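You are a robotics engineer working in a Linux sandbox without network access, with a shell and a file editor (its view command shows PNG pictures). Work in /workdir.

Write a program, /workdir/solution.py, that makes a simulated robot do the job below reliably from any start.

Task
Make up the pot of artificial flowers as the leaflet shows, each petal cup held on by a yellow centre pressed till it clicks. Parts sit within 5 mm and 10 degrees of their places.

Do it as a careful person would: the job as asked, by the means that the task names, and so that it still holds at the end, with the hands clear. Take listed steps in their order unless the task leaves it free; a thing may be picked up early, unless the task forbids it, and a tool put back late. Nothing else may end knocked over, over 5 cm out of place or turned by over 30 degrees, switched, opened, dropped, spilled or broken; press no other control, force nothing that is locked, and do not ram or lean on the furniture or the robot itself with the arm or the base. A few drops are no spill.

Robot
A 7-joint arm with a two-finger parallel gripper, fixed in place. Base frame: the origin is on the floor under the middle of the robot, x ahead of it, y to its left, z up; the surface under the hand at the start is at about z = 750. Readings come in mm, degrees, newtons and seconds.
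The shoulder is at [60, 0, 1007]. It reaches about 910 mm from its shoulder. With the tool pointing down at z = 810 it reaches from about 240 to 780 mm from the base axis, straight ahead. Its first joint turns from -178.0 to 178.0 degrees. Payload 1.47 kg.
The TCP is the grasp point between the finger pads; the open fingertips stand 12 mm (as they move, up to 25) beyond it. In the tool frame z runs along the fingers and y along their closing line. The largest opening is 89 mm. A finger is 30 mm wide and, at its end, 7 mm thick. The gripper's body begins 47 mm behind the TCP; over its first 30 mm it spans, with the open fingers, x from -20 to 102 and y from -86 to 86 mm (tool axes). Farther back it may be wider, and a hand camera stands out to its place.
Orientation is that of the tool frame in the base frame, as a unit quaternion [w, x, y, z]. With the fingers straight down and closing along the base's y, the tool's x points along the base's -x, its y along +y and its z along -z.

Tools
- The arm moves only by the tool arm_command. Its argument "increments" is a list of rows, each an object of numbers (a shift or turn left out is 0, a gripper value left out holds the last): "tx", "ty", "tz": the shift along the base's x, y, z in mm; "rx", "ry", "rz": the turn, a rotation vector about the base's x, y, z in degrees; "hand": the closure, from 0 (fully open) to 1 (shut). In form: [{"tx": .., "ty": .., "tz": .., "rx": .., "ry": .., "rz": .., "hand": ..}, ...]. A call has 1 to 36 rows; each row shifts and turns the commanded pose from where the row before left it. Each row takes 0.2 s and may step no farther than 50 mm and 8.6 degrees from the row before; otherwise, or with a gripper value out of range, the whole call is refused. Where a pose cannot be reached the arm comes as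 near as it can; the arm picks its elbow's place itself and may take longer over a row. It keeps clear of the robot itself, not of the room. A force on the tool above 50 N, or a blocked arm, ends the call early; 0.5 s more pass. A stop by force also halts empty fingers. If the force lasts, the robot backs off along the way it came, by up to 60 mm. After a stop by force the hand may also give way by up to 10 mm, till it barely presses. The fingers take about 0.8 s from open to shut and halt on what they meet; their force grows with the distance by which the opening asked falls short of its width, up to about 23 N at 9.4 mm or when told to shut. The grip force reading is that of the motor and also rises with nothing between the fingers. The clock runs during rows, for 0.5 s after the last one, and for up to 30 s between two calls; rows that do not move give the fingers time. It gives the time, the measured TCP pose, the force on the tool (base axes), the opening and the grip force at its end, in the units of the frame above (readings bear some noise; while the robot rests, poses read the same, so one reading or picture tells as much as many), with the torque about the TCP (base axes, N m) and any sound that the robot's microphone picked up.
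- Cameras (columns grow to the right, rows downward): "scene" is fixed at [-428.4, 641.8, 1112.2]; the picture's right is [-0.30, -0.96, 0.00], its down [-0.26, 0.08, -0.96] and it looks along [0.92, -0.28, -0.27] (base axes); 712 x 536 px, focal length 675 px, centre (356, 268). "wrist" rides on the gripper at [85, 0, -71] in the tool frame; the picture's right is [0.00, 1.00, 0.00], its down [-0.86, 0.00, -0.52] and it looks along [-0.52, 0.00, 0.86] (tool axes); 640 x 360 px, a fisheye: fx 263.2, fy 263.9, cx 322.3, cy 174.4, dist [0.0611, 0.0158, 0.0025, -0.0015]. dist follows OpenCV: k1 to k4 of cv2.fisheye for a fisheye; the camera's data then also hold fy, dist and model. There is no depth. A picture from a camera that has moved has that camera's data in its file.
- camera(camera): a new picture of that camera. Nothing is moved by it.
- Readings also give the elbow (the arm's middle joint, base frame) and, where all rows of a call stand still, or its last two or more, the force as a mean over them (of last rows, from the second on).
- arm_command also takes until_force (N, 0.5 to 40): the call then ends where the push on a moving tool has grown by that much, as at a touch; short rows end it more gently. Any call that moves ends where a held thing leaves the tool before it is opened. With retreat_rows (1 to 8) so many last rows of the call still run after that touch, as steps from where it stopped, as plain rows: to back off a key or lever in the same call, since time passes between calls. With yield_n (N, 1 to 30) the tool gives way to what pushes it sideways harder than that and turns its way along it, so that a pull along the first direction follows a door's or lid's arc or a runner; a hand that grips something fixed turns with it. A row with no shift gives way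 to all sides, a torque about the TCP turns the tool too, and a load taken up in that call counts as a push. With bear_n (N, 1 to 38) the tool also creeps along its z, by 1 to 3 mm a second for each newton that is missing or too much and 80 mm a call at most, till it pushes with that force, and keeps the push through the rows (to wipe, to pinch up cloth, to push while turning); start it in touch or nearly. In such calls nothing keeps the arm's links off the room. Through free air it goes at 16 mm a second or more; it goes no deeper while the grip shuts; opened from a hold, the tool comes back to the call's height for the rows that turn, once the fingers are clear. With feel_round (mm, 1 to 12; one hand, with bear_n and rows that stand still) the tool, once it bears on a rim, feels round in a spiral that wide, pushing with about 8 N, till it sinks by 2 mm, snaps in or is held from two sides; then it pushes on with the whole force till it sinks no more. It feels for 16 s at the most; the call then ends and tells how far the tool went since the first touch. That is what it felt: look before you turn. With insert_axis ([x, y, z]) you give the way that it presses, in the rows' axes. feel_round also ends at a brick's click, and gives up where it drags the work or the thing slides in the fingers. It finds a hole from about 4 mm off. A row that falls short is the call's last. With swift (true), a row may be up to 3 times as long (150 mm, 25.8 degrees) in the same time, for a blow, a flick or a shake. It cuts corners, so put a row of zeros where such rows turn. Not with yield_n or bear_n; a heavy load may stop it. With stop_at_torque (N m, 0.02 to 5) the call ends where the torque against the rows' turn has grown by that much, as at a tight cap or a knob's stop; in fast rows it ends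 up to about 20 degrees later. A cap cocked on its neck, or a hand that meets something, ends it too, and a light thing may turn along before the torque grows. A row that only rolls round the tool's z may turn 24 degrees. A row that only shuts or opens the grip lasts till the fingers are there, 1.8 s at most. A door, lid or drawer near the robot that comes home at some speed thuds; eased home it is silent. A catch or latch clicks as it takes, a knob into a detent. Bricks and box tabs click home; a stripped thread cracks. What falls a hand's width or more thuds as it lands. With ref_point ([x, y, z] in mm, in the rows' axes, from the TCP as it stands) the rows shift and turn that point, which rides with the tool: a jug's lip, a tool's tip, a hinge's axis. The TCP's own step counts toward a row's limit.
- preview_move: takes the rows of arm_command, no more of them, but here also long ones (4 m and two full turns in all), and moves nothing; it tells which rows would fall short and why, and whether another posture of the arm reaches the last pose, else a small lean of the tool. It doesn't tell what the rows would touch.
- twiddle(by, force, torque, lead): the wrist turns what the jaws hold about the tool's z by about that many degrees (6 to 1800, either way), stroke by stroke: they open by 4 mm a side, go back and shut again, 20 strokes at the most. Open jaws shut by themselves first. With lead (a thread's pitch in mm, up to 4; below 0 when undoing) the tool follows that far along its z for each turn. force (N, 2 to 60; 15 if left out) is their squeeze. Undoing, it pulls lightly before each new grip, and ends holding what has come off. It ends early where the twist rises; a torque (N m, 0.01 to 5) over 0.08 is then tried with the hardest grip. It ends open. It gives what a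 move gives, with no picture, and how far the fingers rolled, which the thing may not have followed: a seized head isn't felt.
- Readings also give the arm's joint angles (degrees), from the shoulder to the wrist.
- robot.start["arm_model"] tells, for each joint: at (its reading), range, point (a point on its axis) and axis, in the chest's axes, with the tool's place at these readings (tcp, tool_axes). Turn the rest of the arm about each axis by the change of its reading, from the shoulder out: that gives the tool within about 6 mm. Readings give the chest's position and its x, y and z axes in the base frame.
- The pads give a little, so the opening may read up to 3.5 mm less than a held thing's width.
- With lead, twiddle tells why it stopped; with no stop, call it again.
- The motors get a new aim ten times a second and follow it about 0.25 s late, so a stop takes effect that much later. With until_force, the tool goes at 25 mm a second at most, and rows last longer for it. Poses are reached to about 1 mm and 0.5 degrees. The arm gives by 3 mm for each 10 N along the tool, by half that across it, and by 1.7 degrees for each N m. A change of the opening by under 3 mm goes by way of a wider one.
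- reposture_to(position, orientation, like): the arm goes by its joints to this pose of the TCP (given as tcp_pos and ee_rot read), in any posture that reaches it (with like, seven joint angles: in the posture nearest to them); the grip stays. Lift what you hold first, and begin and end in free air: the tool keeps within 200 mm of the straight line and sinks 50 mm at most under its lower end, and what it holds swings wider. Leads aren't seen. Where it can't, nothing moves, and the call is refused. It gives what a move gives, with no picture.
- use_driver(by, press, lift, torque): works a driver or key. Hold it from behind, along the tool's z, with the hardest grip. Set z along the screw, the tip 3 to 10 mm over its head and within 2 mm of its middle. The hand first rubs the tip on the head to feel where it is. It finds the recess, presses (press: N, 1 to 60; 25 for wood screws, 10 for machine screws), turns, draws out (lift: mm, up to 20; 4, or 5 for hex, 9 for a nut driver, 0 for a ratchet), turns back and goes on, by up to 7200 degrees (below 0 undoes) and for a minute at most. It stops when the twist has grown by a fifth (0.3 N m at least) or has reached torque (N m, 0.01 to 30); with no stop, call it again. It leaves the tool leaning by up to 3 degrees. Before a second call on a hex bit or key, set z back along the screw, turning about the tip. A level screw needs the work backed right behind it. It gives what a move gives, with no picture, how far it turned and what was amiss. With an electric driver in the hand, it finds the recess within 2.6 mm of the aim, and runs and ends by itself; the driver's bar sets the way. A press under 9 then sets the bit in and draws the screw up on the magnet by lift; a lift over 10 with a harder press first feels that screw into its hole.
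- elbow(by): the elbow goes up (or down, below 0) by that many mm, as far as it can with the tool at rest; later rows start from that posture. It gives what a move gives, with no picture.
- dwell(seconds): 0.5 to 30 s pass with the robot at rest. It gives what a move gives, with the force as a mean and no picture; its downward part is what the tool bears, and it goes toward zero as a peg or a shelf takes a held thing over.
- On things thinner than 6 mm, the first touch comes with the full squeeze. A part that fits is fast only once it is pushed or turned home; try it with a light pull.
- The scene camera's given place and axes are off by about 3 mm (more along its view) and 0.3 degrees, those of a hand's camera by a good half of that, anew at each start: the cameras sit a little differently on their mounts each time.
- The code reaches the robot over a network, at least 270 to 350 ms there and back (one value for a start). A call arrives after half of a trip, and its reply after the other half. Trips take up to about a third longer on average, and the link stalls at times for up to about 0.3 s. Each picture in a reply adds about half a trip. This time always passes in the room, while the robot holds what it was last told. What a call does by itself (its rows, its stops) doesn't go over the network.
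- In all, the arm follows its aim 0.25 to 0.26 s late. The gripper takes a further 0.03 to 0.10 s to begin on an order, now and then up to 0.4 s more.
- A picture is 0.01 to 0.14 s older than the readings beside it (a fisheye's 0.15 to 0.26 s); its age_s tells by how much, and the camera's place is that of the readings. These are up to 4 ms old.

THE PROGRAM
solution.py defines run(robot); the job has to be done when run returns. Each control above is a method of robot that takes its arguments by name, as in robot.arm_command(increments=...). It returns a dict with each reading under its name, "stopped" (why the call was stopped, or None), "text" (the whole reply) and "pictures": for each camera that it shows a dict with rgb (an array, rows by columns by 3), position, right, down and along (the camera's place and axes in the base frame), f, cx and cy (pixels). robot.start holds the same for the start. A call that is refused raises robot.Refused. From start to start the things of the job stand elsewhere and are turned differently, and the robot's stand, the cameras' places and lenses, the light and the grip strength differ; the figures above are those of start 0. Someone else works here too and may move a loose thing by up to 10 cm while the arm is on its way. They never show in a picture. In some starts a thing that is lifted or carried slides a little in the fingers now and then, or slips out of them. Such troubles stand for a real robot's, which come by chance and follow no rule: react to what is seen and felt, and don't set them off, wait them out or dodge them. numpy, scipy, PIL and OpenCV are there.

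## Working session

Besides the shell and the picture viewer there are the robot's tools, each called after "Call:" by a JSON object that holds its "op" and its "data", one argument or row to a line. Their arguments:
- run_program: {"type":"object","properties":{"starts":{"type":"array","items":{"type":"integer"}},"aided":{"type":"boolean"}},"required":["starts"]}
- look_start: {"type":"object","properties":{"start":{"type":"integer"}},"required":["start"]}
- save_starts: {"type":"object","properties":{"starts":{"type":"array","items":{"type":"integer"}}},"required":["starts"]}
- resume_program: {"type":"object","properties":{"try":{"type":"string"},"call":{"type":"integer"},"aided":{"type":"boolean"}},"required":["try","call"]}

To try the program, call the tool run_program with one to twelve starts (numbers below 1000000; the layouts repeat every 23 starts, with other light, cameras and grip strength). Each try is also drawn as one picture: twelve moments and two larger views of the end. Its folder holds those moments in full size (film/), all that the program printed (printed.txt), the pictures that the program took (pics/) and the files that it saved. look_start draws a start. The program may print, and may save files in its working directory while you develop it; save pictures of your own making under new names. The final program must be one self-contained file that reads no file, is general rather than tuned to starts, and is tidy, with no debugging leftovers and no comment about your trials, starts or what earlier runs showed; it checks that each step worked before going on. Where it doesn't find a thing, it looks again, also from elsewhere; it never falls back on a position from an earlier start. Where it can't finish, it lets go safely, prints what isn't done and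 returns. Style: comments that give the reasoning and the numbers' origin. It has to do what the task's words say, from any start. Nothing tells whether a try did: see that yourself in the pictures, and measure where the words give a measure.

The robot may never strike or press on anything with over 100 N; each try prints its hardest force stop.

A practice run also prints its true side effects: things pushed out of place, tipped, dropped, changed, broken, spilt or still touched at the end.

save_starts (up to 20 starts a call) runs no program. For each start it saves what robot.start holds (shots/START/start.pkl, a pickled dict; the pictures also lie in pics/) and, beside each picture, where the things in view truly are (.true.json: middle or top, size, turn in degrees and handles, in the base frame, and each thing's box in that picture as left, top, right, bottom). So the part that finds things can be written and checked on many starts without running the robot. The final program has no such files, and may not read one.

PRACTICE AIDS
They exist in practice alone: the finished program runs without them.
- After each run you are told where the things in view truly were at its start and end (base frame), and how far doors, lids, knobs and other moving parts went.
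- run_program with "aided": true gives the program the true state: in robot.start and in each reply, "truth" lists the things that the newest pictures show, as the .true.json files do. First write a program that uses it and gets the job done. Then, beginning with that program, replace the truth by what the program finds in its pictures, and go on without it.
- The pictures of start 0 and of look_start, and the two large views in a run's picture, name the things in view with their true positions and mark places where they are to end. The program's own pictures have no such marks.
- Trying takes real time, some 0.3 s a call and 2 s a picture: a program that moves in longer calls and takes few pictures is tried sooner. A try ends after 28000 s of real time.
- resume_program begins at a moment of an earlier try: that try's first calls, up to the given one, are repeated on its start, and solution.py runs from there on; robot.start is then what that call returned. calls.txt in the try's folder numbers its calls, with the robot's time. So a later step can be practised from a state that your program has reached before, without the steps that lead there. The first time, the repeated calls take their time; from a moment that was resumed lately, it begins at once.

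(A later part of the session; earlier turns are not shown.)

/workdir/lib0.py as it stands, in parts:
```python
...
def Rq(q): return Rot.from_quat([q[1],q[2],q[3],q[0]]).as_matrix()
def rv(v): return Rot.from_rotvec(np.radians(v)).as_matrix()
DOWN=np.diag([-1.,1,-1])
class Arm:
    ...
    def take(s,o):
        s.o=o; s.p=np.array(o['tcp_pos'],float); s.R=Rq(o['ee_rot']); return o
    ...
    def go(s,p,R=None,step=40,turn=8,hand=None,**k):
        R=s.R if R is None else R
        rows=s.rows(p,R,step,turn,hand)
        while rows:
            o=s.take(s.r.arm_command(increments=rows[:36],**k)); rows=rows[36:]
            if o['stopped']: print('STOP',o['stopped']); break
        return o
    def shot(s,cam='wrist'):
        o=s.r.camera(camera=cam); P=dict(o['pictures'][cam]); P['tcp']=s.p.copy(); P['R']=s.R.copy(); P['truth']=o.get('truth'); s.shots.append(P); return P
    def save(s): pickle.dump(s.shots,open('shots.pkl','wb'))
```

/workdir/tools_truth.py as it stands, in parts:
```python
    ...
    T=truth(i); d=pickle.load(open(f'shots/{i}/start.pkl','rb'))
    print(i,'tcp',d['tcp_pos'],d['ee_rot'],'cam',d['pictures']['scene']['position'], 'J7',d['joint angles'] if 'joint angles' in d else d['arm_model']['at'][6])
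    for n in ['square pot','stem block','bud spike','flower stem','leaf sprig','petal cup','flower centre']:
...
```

View /workdir/v/a.png

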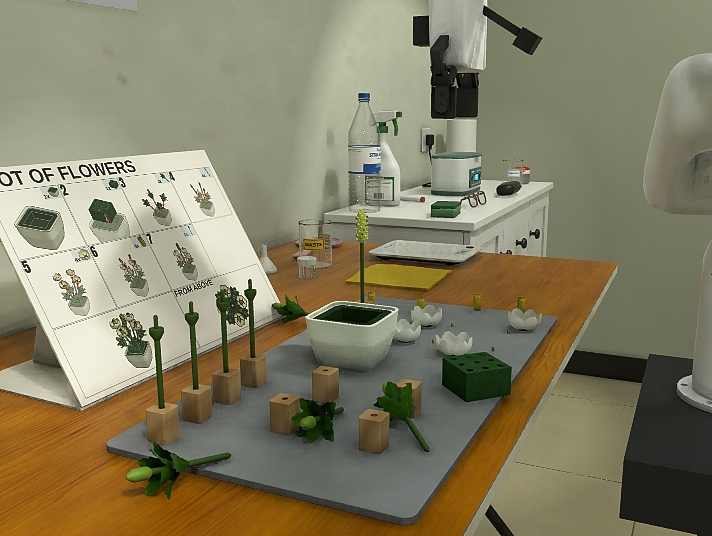

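```bash
cd /workdir; python3 -c "
import pickle,numpy as np
d=pickle.load(open('shots/7/start.pkl','rb'));P=d['pictures']['scene']
def ray(u,v): r=P['along']+P['right']*(u-P['cx'])/P['f']+P['down']*(v-P['cy'])/P['f']; return r
def onz(u,v,z): r=ray(u,v); return P['position']+r*(z-P['position'][2])/r[2]
a=onz(82,405,752);b=onz(280,320,752);print(a,b)
r=ray(205,150); print(P['position']+r*(b[1]-P['position'][1])/r[1])
print(onz(107,443,758),onz(412,520,758),onz(556,316,758))
"
```

```text
[729.13898688 353.35615194 752.        ] [700.65538548 -35.23763341 752.        ]
[ 831.10163844  -35.23763341 1015.10641083]
[624.50125713 424.77733576 758.        ] [302.80854942 427.75244794 758.        ] [ 305.12874416 -221.6008585   758.        ]
```

```bash
cd /workdir; cat > solution.py <<'E'
import sys,os
print(os.getcwd(), os.listdir('.'), os.path.exists('/workdir/lib0.py'))
E
cat lib0.py >> solution.py; cat >> solution.py <<'E'
def run(robot):
    a=Arm(robot)
    print(dir(robot))
    o=a.go([560,150,1100],DOWN); print(o['text'], o.keys())
    R=rv([0,-30,0])@DOWN
    for p in ([690,160,1030],[785,20,1020],[785,110,1020],[785,200,1020],[785,290,1020],[755,290,955],[755,200,955],[755,110,955],[755,110,990],[755,20,990]):
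        o=a.go(p,R); print(p,a.p,o['stopped']); robot.dwell(seconds=0.5); a.shot()
    R=rv([0,-10,0])@DOWN
    for p in ([700,100,980],[700,90,880],[700,130,880],[700,130,1000]):
        o=a.go(p,R); print(p,a.p,o['stopped']); robot.dwell(seconds=0.5); a.shot()
    print(robot.camera(camera='scene')['text'])
    a.save()
E
```

```text
(no output)
```

Call:
{"op": "run_program", "data": {
  "starts": [7],
  "aided": true
}}

```text
start 7: the program ran to its end; ended at 55 s after 44 calls; force stops 0; side effects: none; picture: runs/003_start7/film.png
truly, at the start (base frame, mm): square pot middle [508.0, 107.0, 791.0], turned -90.0 degrees; stem block middle [336.0, 138.0, 775.0], turned 46.0 degrees; flower stem middle [584.0, 227.0, 825.0], turned -90.0 degrees; petal cup middle [478.0, 1.0, 770.0], turned -2.0 degrees; flower stem middle [584.0, 282.0, 825.0], turned -90.0 degrees; petal cup middle [475.0, -83.0, 770.0], turned 158.0 degrees; flower stem middle [584.0, 337.0, 825.0], turned -90.0 degrees; petal cup middle [396.0, 30.0, 770.0], turned -108.0 degrees; flower stem middle [584.0, 392.0, 825.0], turned -90.0 degrees; petal cup middle [337.0, -120.0, 770.0], turned -47.0 degrees; leaf sprig middle [666.0, -36.0, 768.0], turned 102.0 degrees; leaf sprig middle [520.0, 445.0, 768.0], turned 148.0 degrees; leaf sprig middle [447.0, 307.0, 773.0], turned -8.0 degrees; leaf sprig middle [369.0, 279.0, 776.0], turned -165.0 degrees; bud spike middle [568.0, -53.0, 848.0], turned -90.0 degrees; flower centre middle [593.0, -142.0, 770.0], turned 75.0 degrees
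truly, at the end (base frame, mm): square pot middle [508.0, 107.0, 791.0], turned -90.0 degrees; stem block middle [336.0, 138.0, 775.0], turned 46.0 degrees; flower stem middle [584.0, 227.0, 825.0], turned -90.0 degrees; petal cup middle [478.0, 1.0, 770.0], turned -2.0 degrees; flower stem middle [584.0, 282.0, 825.0], turned -90.0 degrees; petal cup middle [475.0, -83.0, 770.0], turned 158.0 degrees; flower stem middle [584.0, 337.0, 825.0], turned -90.0 degrees; petal cup middle [396.0, 30.0, 770.0], turned -108.0 degrees; flower stem middle [584.0, 392.0, 825.0], turned -90.0 degrees; petal cup middle [337.0, -120.0, 770.0], turned -47.0 degrees; leaf sprig middle [666.0, -36.0, 768.0], turned 102.0 degrees; leaf sprig middle [520.0, 445.0, 768.0], turned 148.0 degrees; leaf sprig middle [447.0, 307.0, 773.0], turned -8.0 degrees; leaf sprig middle [369.0, 279.0, 776.0], turned -165.0 degrees; bud spike middle [568.0, -53.0, 848.0], turned -90.0 degrees; flower centre middle [593.0, -142.0, 770.0], turned 75.0 degrees
/workdir/runs/003_start7 ['.link', 'solution.py', 'printed.txt', 'pics'] True
['Refused', '__class__', '__delattr__', '__dict__', '__dir__', '__doc__', '__eq__', '__firstlineno__', '__format__', '__ge__', '__getattr__', '__getattribute__', '__getstate__', '__gt__', '__hash__', '__init__', '__init_subclass__', '__le__', '__lt__', '__module__', '__ne__', '__new__', '__reduce__', '__reduce_ex__', '__repr__', '__setattr__', '__sizeof__', '__static_attributes__', '__str__', '__subclasshook__', '__weakref__', '_answer', '_n', 'start']
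clock: 1.9
tcp_pos: [558.9, 148.4, 1099.5]
ee_rot: [-0.001, 0.001, 1.0, -0.001]
wrist_force: [0.4, -0.7, 0.6]
moment: [0.05, -0.01, 0.04]
width: 88.8
grasp_force: 0.1
joint angles: [-102.8, -40.1, 86.1, 81.2, 40.4, 99.3, 170.1]
elbow: [149.9, 173.2, 1235.8]
joints allow a turn about the tool's z of: [10.0, -360.0]
chest position: [0.0, 0.0, 1007.0]
chest axes: [[1.0, 0.0, 0.0], [0.0, 1.0, 0.0001], [0.0, -0.0001, 1.0]] dict_keys(['stopped', 'text', 'clock', 'tcp_pos', 'ee_rot', 'wrist_force', 'moment', 'width', 'grasp_force', 'joint angles', 'elbow', "joints allow a turn about the tool's z of", 'chest position', 'chest axes', 'truth', 'pictures'])
[690, 160, 1030] [ 692.5  162.  1028.3] None
[785, 20, 1020] [ 784.5   21.1 1022.2] None
[785, 110, 1020] [ 783.8  107.1 1018.6] None
[785, 200, 1020] [ 786.4  199.8 1020.2] None
[785, 290, 1020] [ 783.2  246.3 1020.4] None
[755, 290, 955] [760.8 282.9 965.7] None
[755, 200, 955] [755.2 202.2 955.8] None
[755, 110, 955] [756.2 109.6 953.6] None
[755, 110, 990] [753.9 110.9 991.4] None
[755, 20, 990] [754.6  17.8 989.2] None
[700, 100, 980] [700.7 100.  978.6] None
[700, 90, 880] [699.3  90.2 880.1] None
[700, 130, 880] [699.9 130.2 881.1] None
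[700, 130, 1000] [ 701.1  130.1 1001.3] None
taken
```

```bash
cd /workdir; ls runs/003_start7 runs/003_start7/pics | head -40; cat runs/003_start7/calls.txt | head -8; python3 -c "
import pickle,cv2,numpy as np
S=pickle.load(open('runs/003_start7/shots.pkl','rb'))
ims=[cv2.rotate(s['rgb'][:,:,::-1],cv2.ROTATE_180) for s in S]
cv2.imwrite('v/a.png',np.vstack([np.hstack([ims[3],ims[2]]),np.hstack([ims[4],ims[1]]),np.hstack([ims[6],ims[7]]),np.hstack([ims[0],ims[11]])]))
"
```

```text
runs/003_start7:
calls.txt
film
film.png
pics
printed.txt
shots.pkl
solution.py

runs/003_start7/pics:
000_scene.json
000_scene.png
000_wrist.json
000_wrist.png
005_wrist.json
005_wrist.png
008_wrist.json
008_wrist.png
012_wrist.json
012_wrist.png
015_wrist.json
015_wrist.png
019_wrist.json
019_wrist.png
023_wrist.json
023_wrist.png
027_wrist.json
027_wrist.png
030_wrist.json
030_wrist.png
034_wrist.json
034_wrist.png
038_wrist.json
038_wrist.png
041_wrist.json
041_wrist.png
045_wrist.json
045_wrist.png
049_wrist.json
049_wrist.png
1 1.9 s arm_command
2 3.8 s arm_command
3 5.2 s dwell
4 5.6 s camera
5 8.5 s arm_command
6 9.8 s dwell
7 10.2 s camera
8 11.8 s arm_command
```

View /workdir/v/a.png

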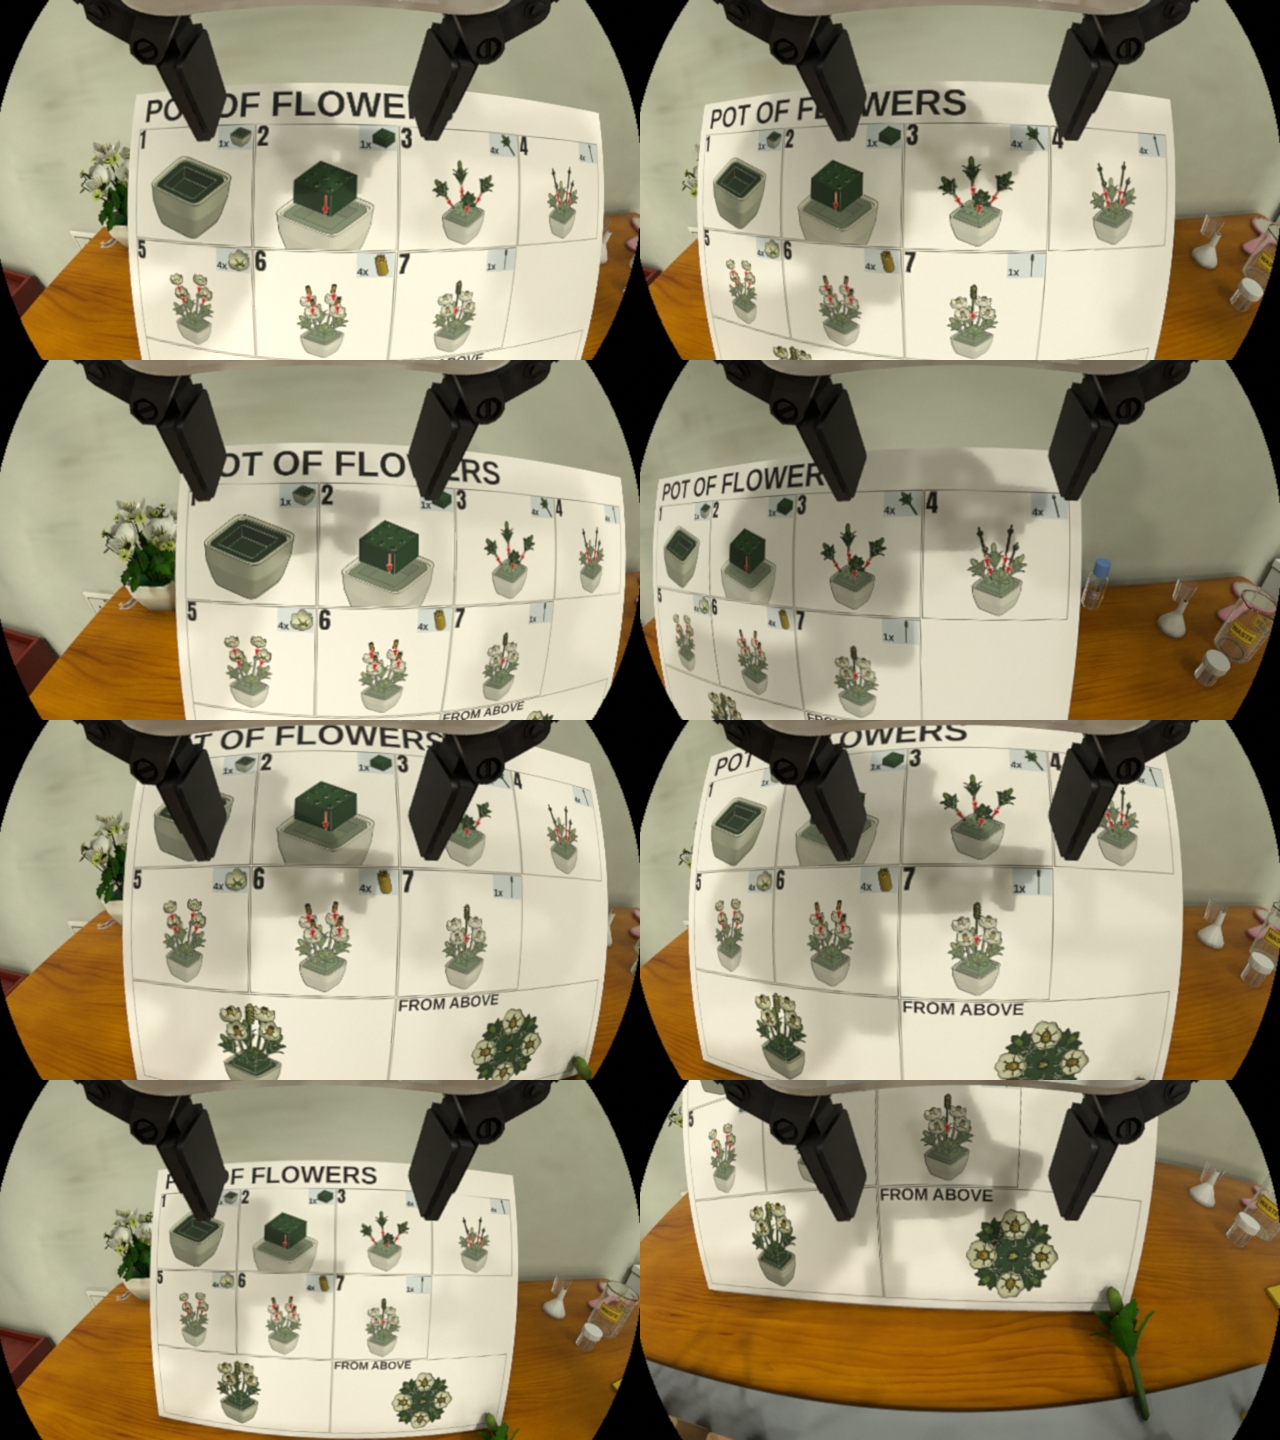

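```bash
cd /workdir; cat >> lib0.py <<'E'
def project(P,X):
    X=np.asarray(X,float)-P['position']
    x,y,z=X@P['right'],X@P['down'],X@P['along']
    if 'dist' not in P: return np.stack([P['cx']+P['f']*x/z,P['cy']+P['f']*y/z],-1)
    r=np.hypot(x,y)+1e-9; t=np.arctan2(r,z); k=P['dist']; t2=t*t
    d=t*(1+t2*(k[0]+t2*(k[1]+t2*(k[2]+t2*k[3]))))/r
    return np.stack([P['cx']+P['f']*x*d,P['cy']+P['fy']*y*d],-1)
def rays(P,uv):
    uv=np.asarray(uv,float); x=(uv[...,0]-P['cx'])/P['f']; y=(uv[...,1]-P['cy'])/P.get('fy',P['f'])
    if 'dist' in P:
        d=np.hypot(x,y)+1e-9; t=d.copy(); k=P['dist']
        for _ in range(8):
            t2=t*t; t=d/(1+t2*(k[0]+t2*(k[1]+t2*(k[2]+t2*k[3]))))
        x,y,z=x/d*np.sin(t),y/d*np.sin(t),np.cos(t)
    else: z=np.ones_like(x)
    r=x[...,None]*P['right']+y[...,None]*P['down']+z[...,None]*P['along']
    return r/np.linalg.norm(r,axis=-1,keepdims=True)
def onz(P,uv,z):
    r=rays(P,uv); return P['position']+r*((z-P['position'][2])/r[...,2])[...,None]
def plane(P,o,ex,ey,half,res,interp=cv2.INTER_CUBIC):
    hx,hy=(half,half) if np.isscalar(half) else half
    a=np.arange(-hx,hx+1e-6,res); b=np.arange(-hy,hy+1e-6,res); A,B=np.meshgrid(a,b)
    uv=project(P,np.array(o,float)+A[...,None]*np.array(ex,float)+B[...,None]*np.array(ey,float)).astype(np.float32)
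    return cv2.remap(P['rgb'],uv[...,0],uv[...,1],interp)
def facing(P,o,half,res,up=(0,0,1)):
    n=np.array(o,float)-P['position']; n/=np.linalg.norm(n)
    ex=np.cross(n,up); ex/=np.linalg.norm(ex); ey=np.cross(n,ex)
    return plane(P,o,ex,ey,half,res)
def save(name,rgb): cv2.imwrite(name,np.ascontiguousarray(rgb[:,:,::-1]))
CAM=np.array([85.,0,-71]); CAMAX=np.array([-.5168,0,.8561])
def view(target,dist,yaw,pitch):
    """pitch: camera axis from straight down toward heading yaw"""
    R=rv([0,0,yaw])@rv([0,-(pitch-31.1),0])@DOWN
    return np.array(target,float)-R@CAMAX*dist-R@CAM,R
E
cat > solution.py <<'E'
import sys; sys.path.insert(0,'/workdir')
from lib0 import *
def run(robot):
    a=Arm(robot)
    def S(t,d,yaw,pitch):
        p,R=view(t,d,yaw,pitch)
        a.go(p,R); o=a.go(p,R,step=5); print(len(a.shots),p.round(1),a.p,o['stopped'],o['joint angles']); a.shot()
    a.go([560,100,1100],DOWN)
    for t in ([825,112,945],[825,20,945],[785,110,865],[785,205,865],[785,295,865]): S(t,135,0,55)
    a.go([650,100,1000])
    S([735,65,790],140,0,40)
    a.go([650,100,1000]); a.go([400,100,1000],DOWN)
    # block
    for yaw,pitch in ((0,0),(0,15),(0,30),(46,0),(46,12),(46,24),(46,36)):
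        S([336,138,792],140,yaw,pitch)
    a.go(a.p+[0,0,100]); 
    for yaw,pitch in ((0,0),(0,20),(0,35)): S([508,107,824],150,yaw,pitch)
    a.go(a.p+[0,0,100]); 
    for yaw,pitch in ((0,0),(0,25),(0,45)): S([396,30,775],135,yaw,pitch)
    a.go(a.p+[0,0,100]); 
    for yaw,pitch in ((0,0),(0,30),(0,50)): S([470,-190,775],135,yaw,pitch)
    a.go(a.p+[0,0,250]); 
    for yaw,pitch in ((0,20),(0,45)): S([584,282,880],140,yaw,pitch)
    a.go(a.p+[0,0,100]); 
    for yaw,pitch in ((0,0),(0,30)): S([420,300,780],170,yaw,pitch)
    a.go(a.p+[0,0,100]); 
    for yaw,pitch in ((0,0),(45,30)): S([520,445,770],170,yaw,pitch)
    a.go(a.p+[0,0,200]); 
    a.save()
E
```

```text
(no output)
```

Call:
{"op": "run_program", "data": {
  "starts": [7]
}}

```text
start 7: the program ran to its end; ended at 124 s after 95 calls; force stops 0; side effects: none; picture: runs/004_start7/film.png
truly, at the start (base frame, mm): square pot middle [508.0, 107.0, 791.0], turned -90.0 degrees; stem block middle [336.0, 138.0, 775.0], turned 46.0 degrees; flower stem middle [584.0, 227.0, 825.0], turned -90.0 degrees; petal cup middle [478.0, 1.0, 770.0], turned -2.0 degrees; flower stem middle [584.0, 282.0, 825.0], turned -90.0 degrees; petal cup middle [475.0, -83.0, 770.0], turned 158.0 degrees; flower stem middle [584.0, 337.0, 825.0], turned -90.0 degrees; petal cup middle [396.0, 30.0, 770.0], turned -108.0 degrees; flower stem middle [584.0, 392.0, 825.0], turned -90.0 degrees; petal cup middle [337.0, -120.0, 770.0], turned -47.0 degrees; leaf sprig middle [666.0, -36.0, 768.0], turned 102.0 degrees; leaf sprig middle [520.0, 445.0, 768.0], turned 148.0 degrees; leaf sprig middle [447.0, 307.0, 773.0], turned -8.0 degrees; leaf sprig middle [369.0, 279.0, 776.0], turned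 -165.0 degrees; bud spike middle [568.0, -53.0, 848.0], turned -90.0 degrees; flower centre middle [593.0, -142.0, 770.0], turned 75.0 degrees
truly, at the end (base frame, mm): square pot middle [509.0, 107.0, 791.0], turned -89.0 degrees; stem block middle [336.0, 138.0, 775.0], turned 46.0 degrees; flower stem middle [584.0, 227.0, 825.0], turned -90.0 degrees; petal cup middle [478.0, 1.0, 770.0], turned -2.0 degrees; flower stem middle [584.0, 282.0, 825.0], turned -90.0 degrees; petal cup middle [475.0, -83.0, 770.0], turned 158.0 degrees; flower stem middle [584.0, 337.0, 825.0], turned -90.0 degrees; petal cup middle [396.0, 30.0, 770.0], turned -108.0 degrees; flower stem middle [584.0, 392.0, 825.0], turned -90.0 degrees; petal cup middle [337.0, -120.0, 770.0], turned -47.0 degrees; leaf sprig middle [666.0, -36.0, 768.0], turned 102.0 degrees; leaf sprig middle [520.0, 445.0, 768.0], turned 148.0 degrees; leaf sprig middle [447.0, 307.0, 773.0], turned -8.0 degrees; leaf sprig middle [369.0, 279.0, 776.0], turned -165.0 degrees; bud spike middle [568.0, -53.0, 848.0], turned -90.0 degrees; flower centre middle [593.0, -142.0, 770.0], turned 75.0 degrees
0.5]
2 [780.9 110.  911.9] [780.8 111.1 911. ] None [-129.4, -61.8, 110.5, 75.7, 65.0, 56.9, 160.4]
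3 [780.9 205.  911.9] [781.1 205.8 911.6] None [-126.1, -65.8, 109.7, 67.3, 63.7, 59.0, 171.5]
4 [780.9 295.  911.9] [776.6 268.5 911. ] None [-124.1, -84.0, 81.9, 58.5, 91.0, 76.1, 175.8]
5 [739.9  65.  840.2] [740.8  66.1 838.8] None [-132.2, -81.4, 90.7, 73.4, 85.3, 83.7, 154.1]
6 [372.1 138.  827.3] [372.3 138.5 826.8] None [-89.7, -77.6, 86.3, 120.4, 61.2, 113.6, 146.9]
7 [361.7 138.  835.4] [361.4 137.8 835.1] None [-75.3, -81.3, 78.8, 134.9, 67.4, 105.3, 147.5]
8 [349.6 138.  840.6] [350.2 138.5 840.1] None [-60.2, -89.4, 74.3, 148.6, 75.6, 98.3, 150.0]
9 [361.1 163.9 827.3] [361.2 163.4 827.8] None [-73.8, -81.8, 86.6, 120.5, 53.6, 103.6, 116.8]
10 [355.4 158.1 834. ] [355.5 157.7 833.9] None [-66.5, -81.0, 81.7, 132.1, 60.3, 97.7, 113.7]
11 [348.9 151.4 838.9] [348.6 151.2 838.5] None [-59.6, -82.0, 77.1, 143.3, 68.3, 93.6, 109.7]
12 [341.9 144.1 841.8] [341.5 144.3 841.2] None [-53.7, -86.9, 73.4, 154.0, 78.0, 93.3, 105.4]
13 [544.1 107.  869.3] [543.1 107.3 869. ] None [-125.8, -75.9, 90.3, 76.1, 63.0, 121.7, 153.8]
14 [526.4 107.  878.9] [527.  106.9 878.7] None [-105.3, -78.2, 80.0, 104.4, 69.7, 106.0, 147.4]
15 [511.6 107.  881.8] [512.4 107.4 881.9] None [-91.6, -83.0, 75.4, 122.3, 78.1, 95.4, 144.5]
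16 [432.1  30.  805.3] [432.8  29.8 805.3] None [-109.8, -80.6, 90.1, 112.3, 60.1, 109.3, 135.1]
17 [415.9  30.  817.7] [415.6  29.8 816.8] None [-89.1, -83.6, 81.2, 138.7, 74.9, 95.1, 131.3]
18 [400.1  30.  821.9] [399.8  30.  821.4] None [-70.3, -90.0, 80.3, 158.3, 91.6, 84.5, 130.8]
19 [ 506.1 -190.   805.3] [ 505.4 -192.2  804.8] None [-148.9, -78.5, 96.9, 86.7, 52.8, 101.9, 124.1]
20 [ 486.1 -190.   819.3] [ 486.1 -189.7  818.4] None [-130.3, -72.3, 89.5, 121.1, 73.2, 81.7, 110.0]
21 [ 470.  -190.   822.1] [ 470.5 -190.4  821.6] None [-121.9, -67.9, 87.5, 139.0, 92.9, 72.5, 95.5]
22 [605.8 282.  925.5] [599.4 278.5 927.2] None [-119.2, -80.4, 73.5, 62.6, 87.9, 119.7, 175.1]
23 [584.5 282.  930.5] [584.2 281.3 930.4] None [-94.6, -93.3, 66.0, 98.6, 92.7, 100.7, 168.5]
24 [456.1 300.  845.3] [456.3 299.5 843.7] None [-103.2, -86.3, 81.0, 83.0, 83.0, 130.6, 171.4]
25 [418.6 300.  854.6] [419.2 300.3 853.9] None [-72.8, -98.9, 71.0, 118.6, 88.7, 112.0, 169.5]
26 [556.1 445.  835.3] [461.4 343.8 915.2] None [-91.2, -88.5, 66.9, 91.3, 86.6, 123.6, 175.4]
27 [519.  444.  844.6] [519.3 444.3 844.8] None [-95.7, -93.4, 71.7, 73.9, 97.8, 107.1, 147.3]
```

```bash
cd /workdir; python3 -c "
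from lib0 import *
S=pickle.load(open('runs/004_start7/shots.pkl','rb'))
T=([825,112,945],[825,20,945],[785,110,865],[785,205,865],[785,295,865],[735,65,790])
ims=[]
for s,t in zip(S,T):
    ims.append(plane(s,np.array(t)+[5,0,10],[0,-1,0],[-.45,0,-.89],55,.22))
save('v/a.png',np.vstack([np.hstack(ims[:3]),np.hstack(ims[3:])]))
ims=[cv2.resize(s['rgb'][54:294,202:442],None,fx=2,fy=2,interpolation=cv2.INTER_CUBIC) for s in S]
save('v/b.png',np.vstack([np.hstack([ims[k] for k in r]) for r in ([6,8,9,12],[13,15,16,18],[19,21,22,23])]))
"
```

```text
(no output)
```

View /workdir/v/a.png

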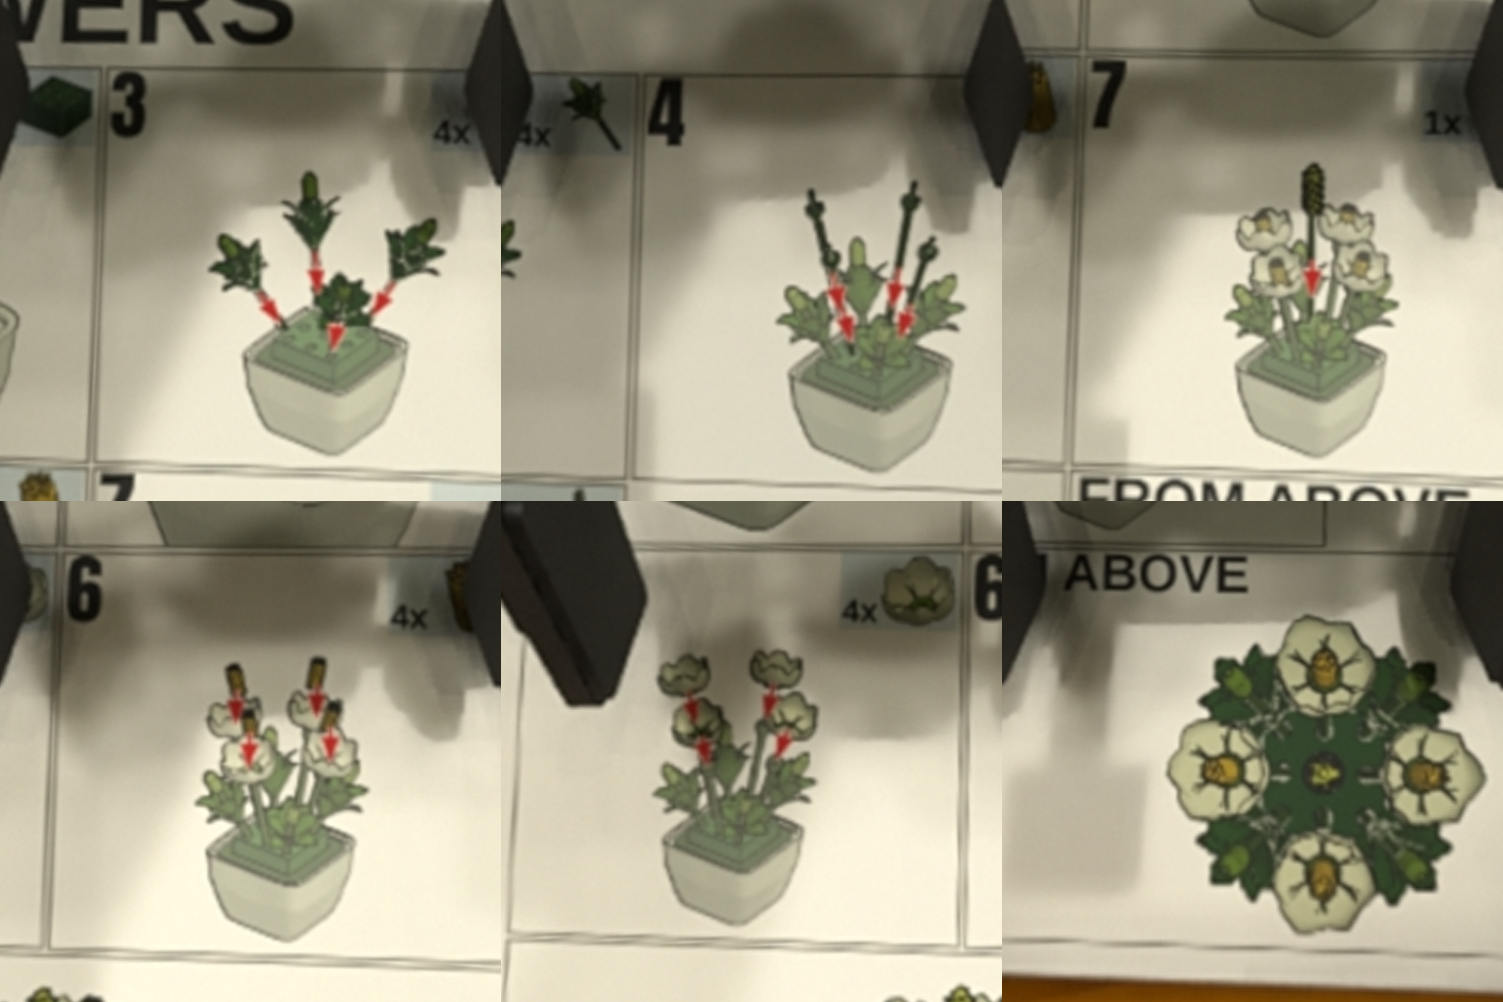

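View /workdir/v/b.png

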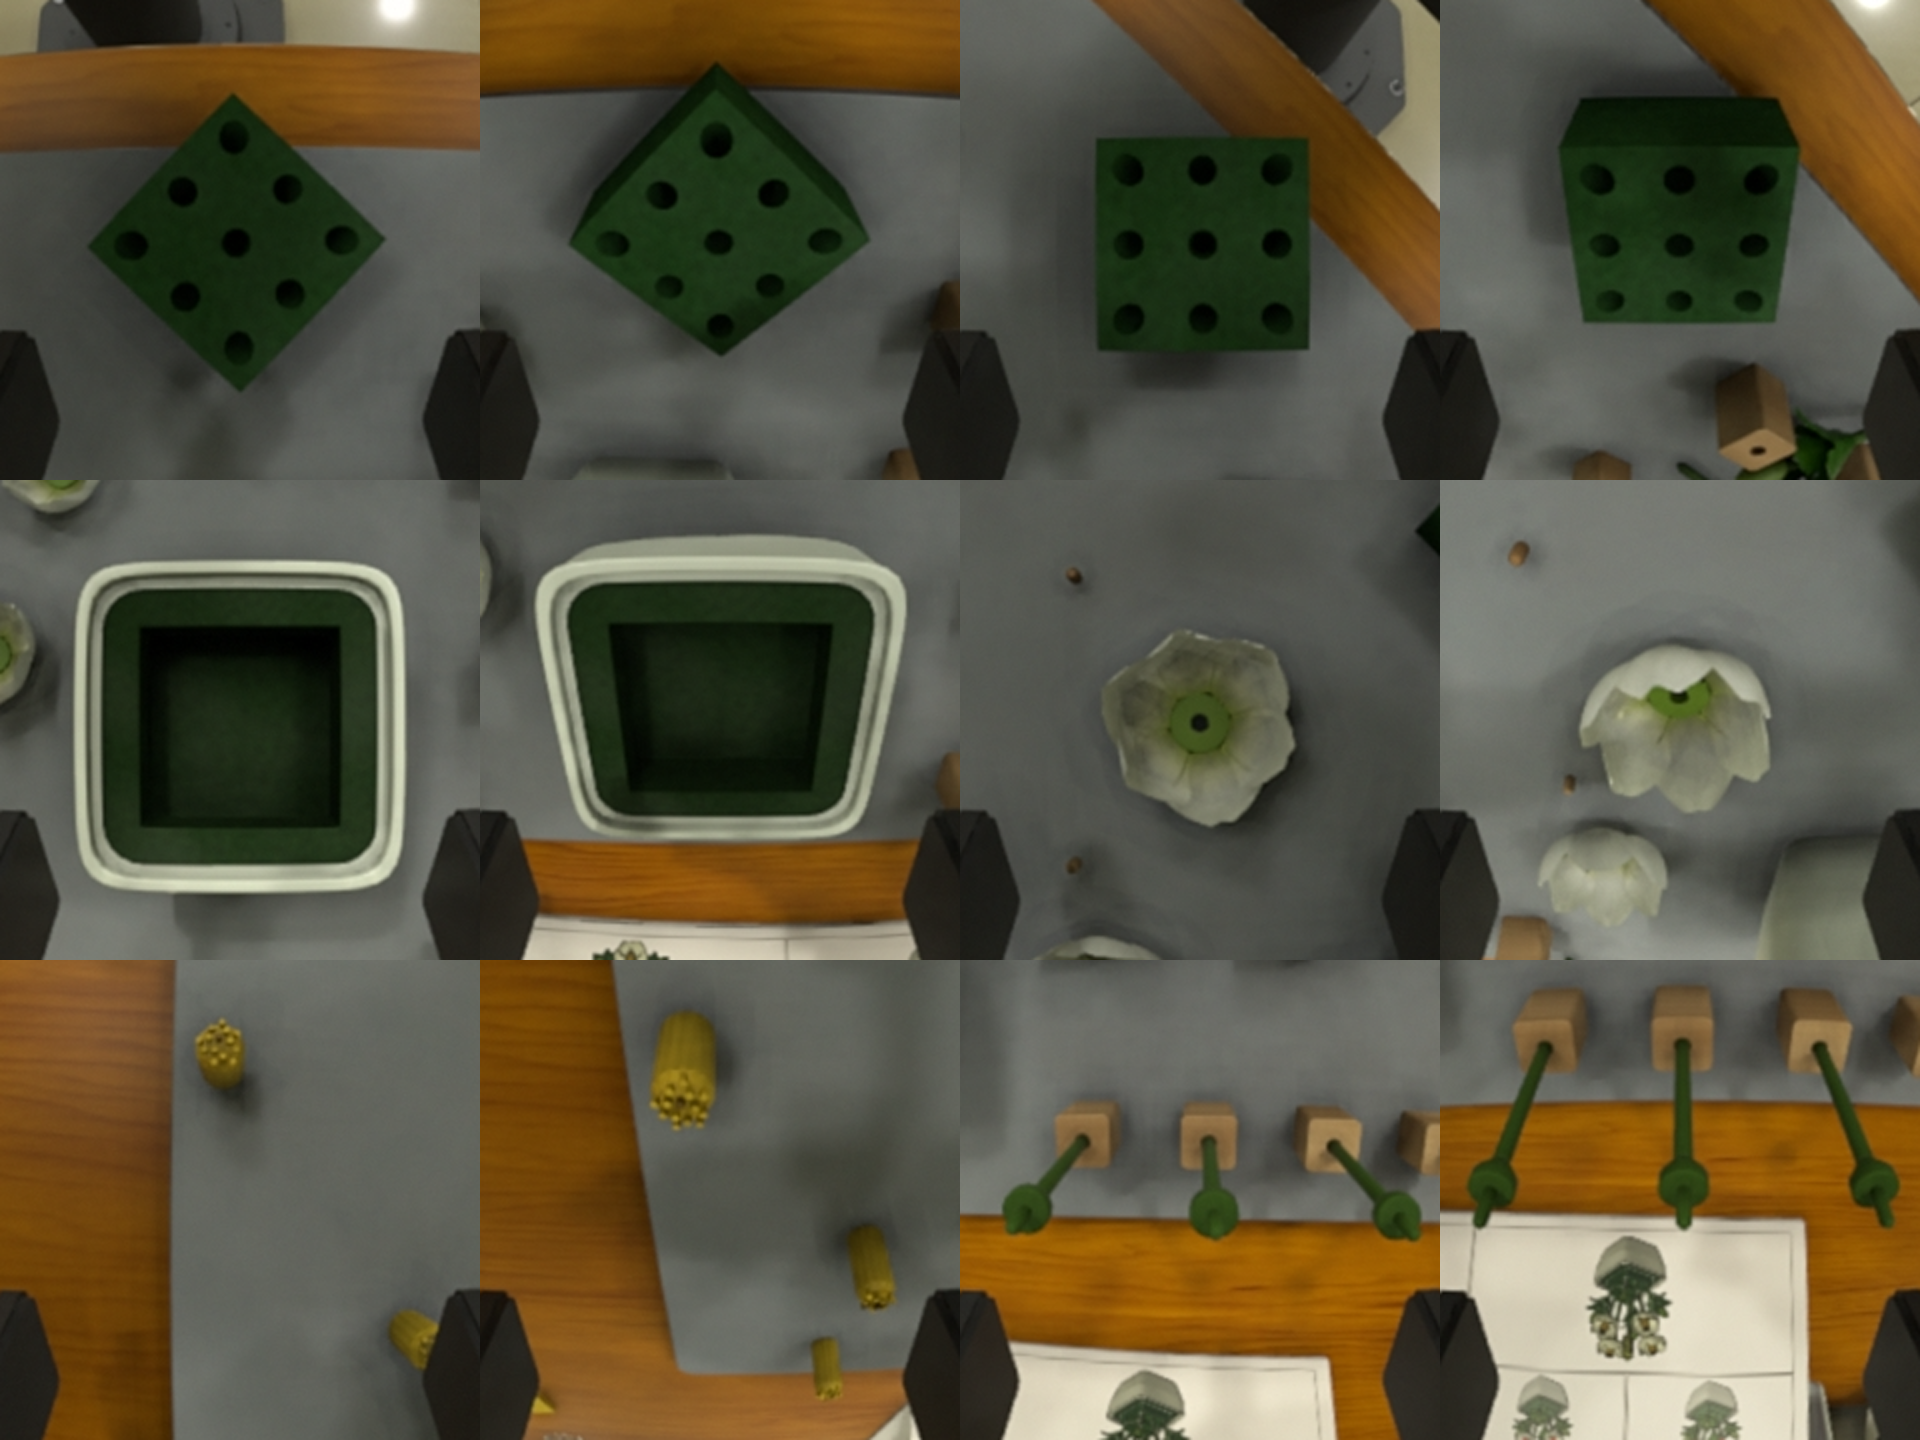

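```bash
cd /workdir; python3 -c "
from lib0 import *
S=pickle.load(open('runs/004_start7/shots.pkl','rb'))
S3=pickle.load(open('runs/003_start7/shots.pkl','rb'))
ims=[plane(S[27],[520,445,770],[0,-1,0],[-1,0,0],70,.28),plane(S[24],[447,307,773],[0,-1,0],[-1,0,0],70,.28),plane(S[25],[369,279,776],[0,-1,0],[-1,0,0],70,.28),
plane(S3[11],[666,-36,768],[0,-1,0],[-1,0,0],70,.28),plane(S[5],[666,-36,768],[0,-1,0],[-1,0,0],70,.28),plane(S[23],[584,282,825],[0,-1,0],[0,0,-1],70,.28)]
save('v/a.png',np.vstack([np.hstack(ims[:3]),np.hstack(ims[3:])]))
for s in S[6:13]: print((s['R'].T@(s['position']-s['tcp'])).round(2),(s['R'].T@s['along']).round(4),(s['R'].T@s['right']).round(4),s['age_s'],s['f'],s['cx'],s['cy'])
for i in range(8):
  d=pickle.load(open(f'shots/{i}/start.pkl','rb'));s=d['pictures']['wrist'];R=Rq(d['ee_rot'])
  print((R.T@(s['position']-d['tcp_pos'])).round(2),(R.T@s['along']).round(4),(R.T@s['right']).round(4),s['f'],s['fy'],s['cx'],s['cy'],s['dist'],d['pictures']['scene']['f'])
"
```

```text
[ 86.66   0.17 -71.63] [-5.173e-01  3.000e-04  8.558e-01] [-0.0047  1.     -0.0033] 0.234 263.2 322.3 174.4
[ 86.07   0.1  -71.02] [-5.172e-01  4.000e-04  8.559e-01] [-7.e-04  1.e+00 -8.e-04] 0.231 263.2 322.3 174.4
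[ 85.95   0.18 -71.53] [-0.5168  0.      0.8561] [-1.3e-03  1.0e+00 -8.0e-04] 0.228 263.2 322.3 174.4
[ 85.74   0.6  -70.85] [-5.183e-01  3.000e-04  8.552e-01] [1.0000e-03 1.0001e+00 3.0000e-04] 0.217 263.2 322.3 174.4
[ 85.74   0.65 -71.19] [-5.173e-01  2.000e-04  8.557e-01] [-6.e-04  1.e+00 -5.e-04] 0.207 263.2 322.3 174.4
[ 85.34   0.77 -71.41] [-5.173e-01  7.000e-04  8.559e-01] [-0.0018  1.0001 -0.0019] 0.217 263.2 322.3 174.4
[ 85.36   0.62 -71.54] [-5.168e-01  1.000e-04  8.562e-01] [3.e-04 1.e+00 0.e+00] 0.204 263.2 322.3 174.4
[ 86.    0.3 -71.8] [-5.168e-01  3.000e-04  8.561e-01] [1.8e-03 1.0e+00 7.0e-04] 263.2 263.9 322.3 174.4 [ 0.0611  0.0158  0.0025 -0.0015] 675.2
[ 84.8  -0.7 -71.5] [-0.5177 -0.0019  0.8556] [-0.0016  1.      0.0013] 263.2 263.9 322.3 174.4 [ 0.0611  0.0158  0.0025 -0.0015] 724.6
[ 85.9   0.9 -71.8] [-5.180e-01  1.000e-04  8.554e-01] [3.e-04 1.e+00 1.e-04] 263.2 263.9 322.3 174.4 [ 0.0611  0.0158  0.0025 -0.0015] 709.7
[ 85.7   0.8 -71.9] [-5.162e-01 -5.000e-04  8.565e-01] [4.e-04 1.e+00 8.e-04] 263.2 263.9 322.3 174.4 [ 0.0611  0.0158  0.0025 -0.0015] 736.3
[ 84.6   0.6 -71.8] [-5.181e-01  6.000e-04  8.553e-01] [-2.e-04  1.e+00 -8.e-04] 263.2 263.9 322.3 174.4 [ 0.0611  0.0158  0.0025 -0.0015] 665.5
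[ 84.3   0.7 -71.6] [-0.5172  0.0012  0.8558] [ 7.e-04  1.e+00 -9.e-04] 263.2 263.9 322.3 174.4 [ 0.0611  0.0158  0.0025 -0.0015] 645.5
[ 86.1   0.4 -72. ] [-5.163e-01  1.000e-04  8.564e-01] [ 0.e+00  1.e+00 -2.e-04] 263.2 263.9 322.3 174.4 [ 0.0611  0.0158  0.0025 -0.0015] 698.0
[ 85.7   0.4 -71.5] [-5.166e-01 -1.000e-04  8.563e-01] [-1.3e-03  1.0e+00 -6.0e-04] 263.2 263.9 322.3 174.4 [ 0.0611  0.0158  0.0025 -0.0015] 736.3
```

View /workdir/v/a.png

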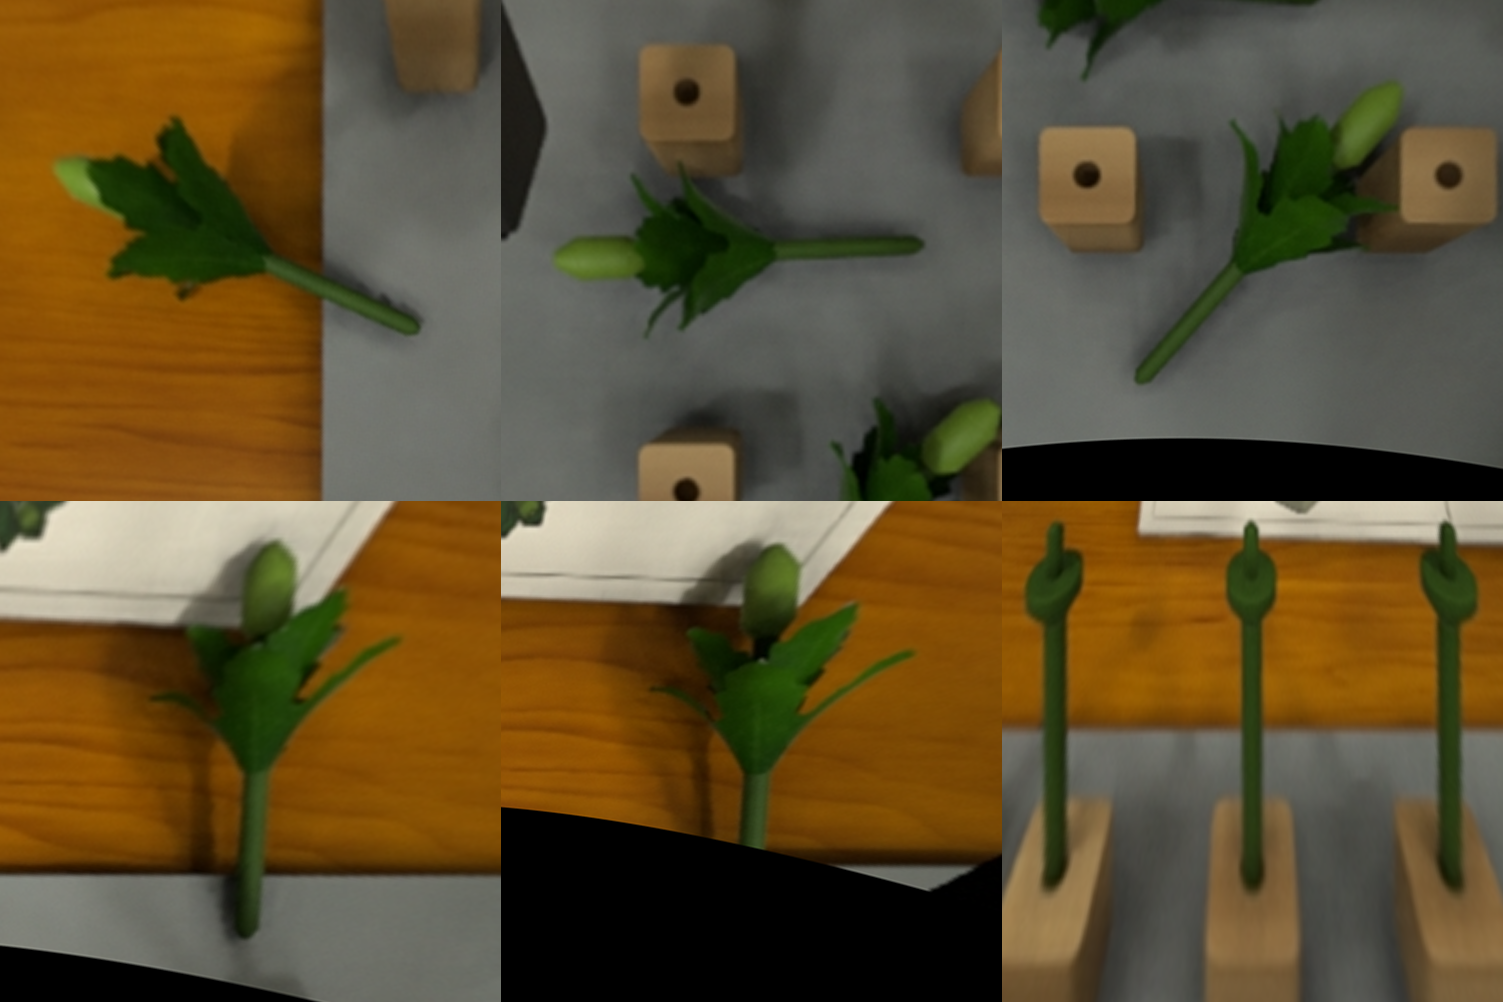

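```bash
cd /workdir; cat > solution.py <<'E'
import sys; sys.path.insert(0,'/workdir')
from lib0 import *
def run(robot):
    a=Arm(robot); L=[]
    def pr(tag,o,p=None,R=None):
        a.take(o); L.append(o['joint angles']+o['tcp_pos']+o['ee_rot'])
        print(tag,o['clock'],a.p-(p if p is not None else 0),np.degrees(Rot.from_matrix(a.R@R.T).as_rotvec()).round(2) if R is not None else '',o['joint angles'],o['wrist_force'],o['moment'],o['width'],o['stopped'])
    def quat(R): q=Rot.from_matrix(R).as_quat(); return [float(q[3]),*map(float,q[:3])]
    p=np.array([450.,100,1000]); R=rv([0,0,180])@DOWN
    o=robot.reposture_to(position=p.tolist(),orientation=quat(R),like=[12,0,0,80,0,80,12]); print(o['text']); pr('rep',o,p,R)
    for i in range(2): pr('dw',robot.dwell(seconds=0.5),p,R)
    for i in range(2): pr('zero',robot.arm_command(increments=[{'tx':0}]),p,R)
    for d in ([40,0,0],[0,40,0],[0,0,-40],[-1,0,0],[0,-.5,0],[0,0,.5],[.3,.3,0],[-40,-40,40]):
        p=p+d
        pr('mv',robot.arm_command(increments=[dict(tx=d[0],ty=d[1],tz=d[2])]),p,R)
        pr('  dw',robot.dwell(seconds=1),p,R)
    for i in range(3):
        R=rv([24,0,0])@R
        pr('rot',robot.arm_command(increments=[dict(rx=8)]*3+[{'tx':0}]*2),p,R)
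    print(robot.preview_move(increments=[dict(tx=500)])['text'])
    print(robot.preview_move(increments=[dict(tx=50)]))
    for h in (.2,.4,.6,.8,.9,.93,1,0): 
        o=robot.arm_command(increments=[dict(hand=h)]); print(h,o['clock'],o['width'],o['grasp_force'],list(o['pictures']))
    R=rv([0,0,90])@DOWN
    o=robot.reposture_to(position=p.tolist(),orientation=quat(R),like=[12,0,0,80,0,80,100]); pr('rep',o,p,R)
    R=rv([0,0,-90])@DOWN
    o=robot.reposture_to(position=p.tolist(),orientation=quat(R),like=[12,0,0,80,0,80,-80]); pr('rep',o,p,R)
    o=robot.camera(camera='wrist'); print(o.keys())
    pickle.dump((L,robot.start['arm_model']),open('L.pkl','wb'))
E
```

```text
(no output)
```

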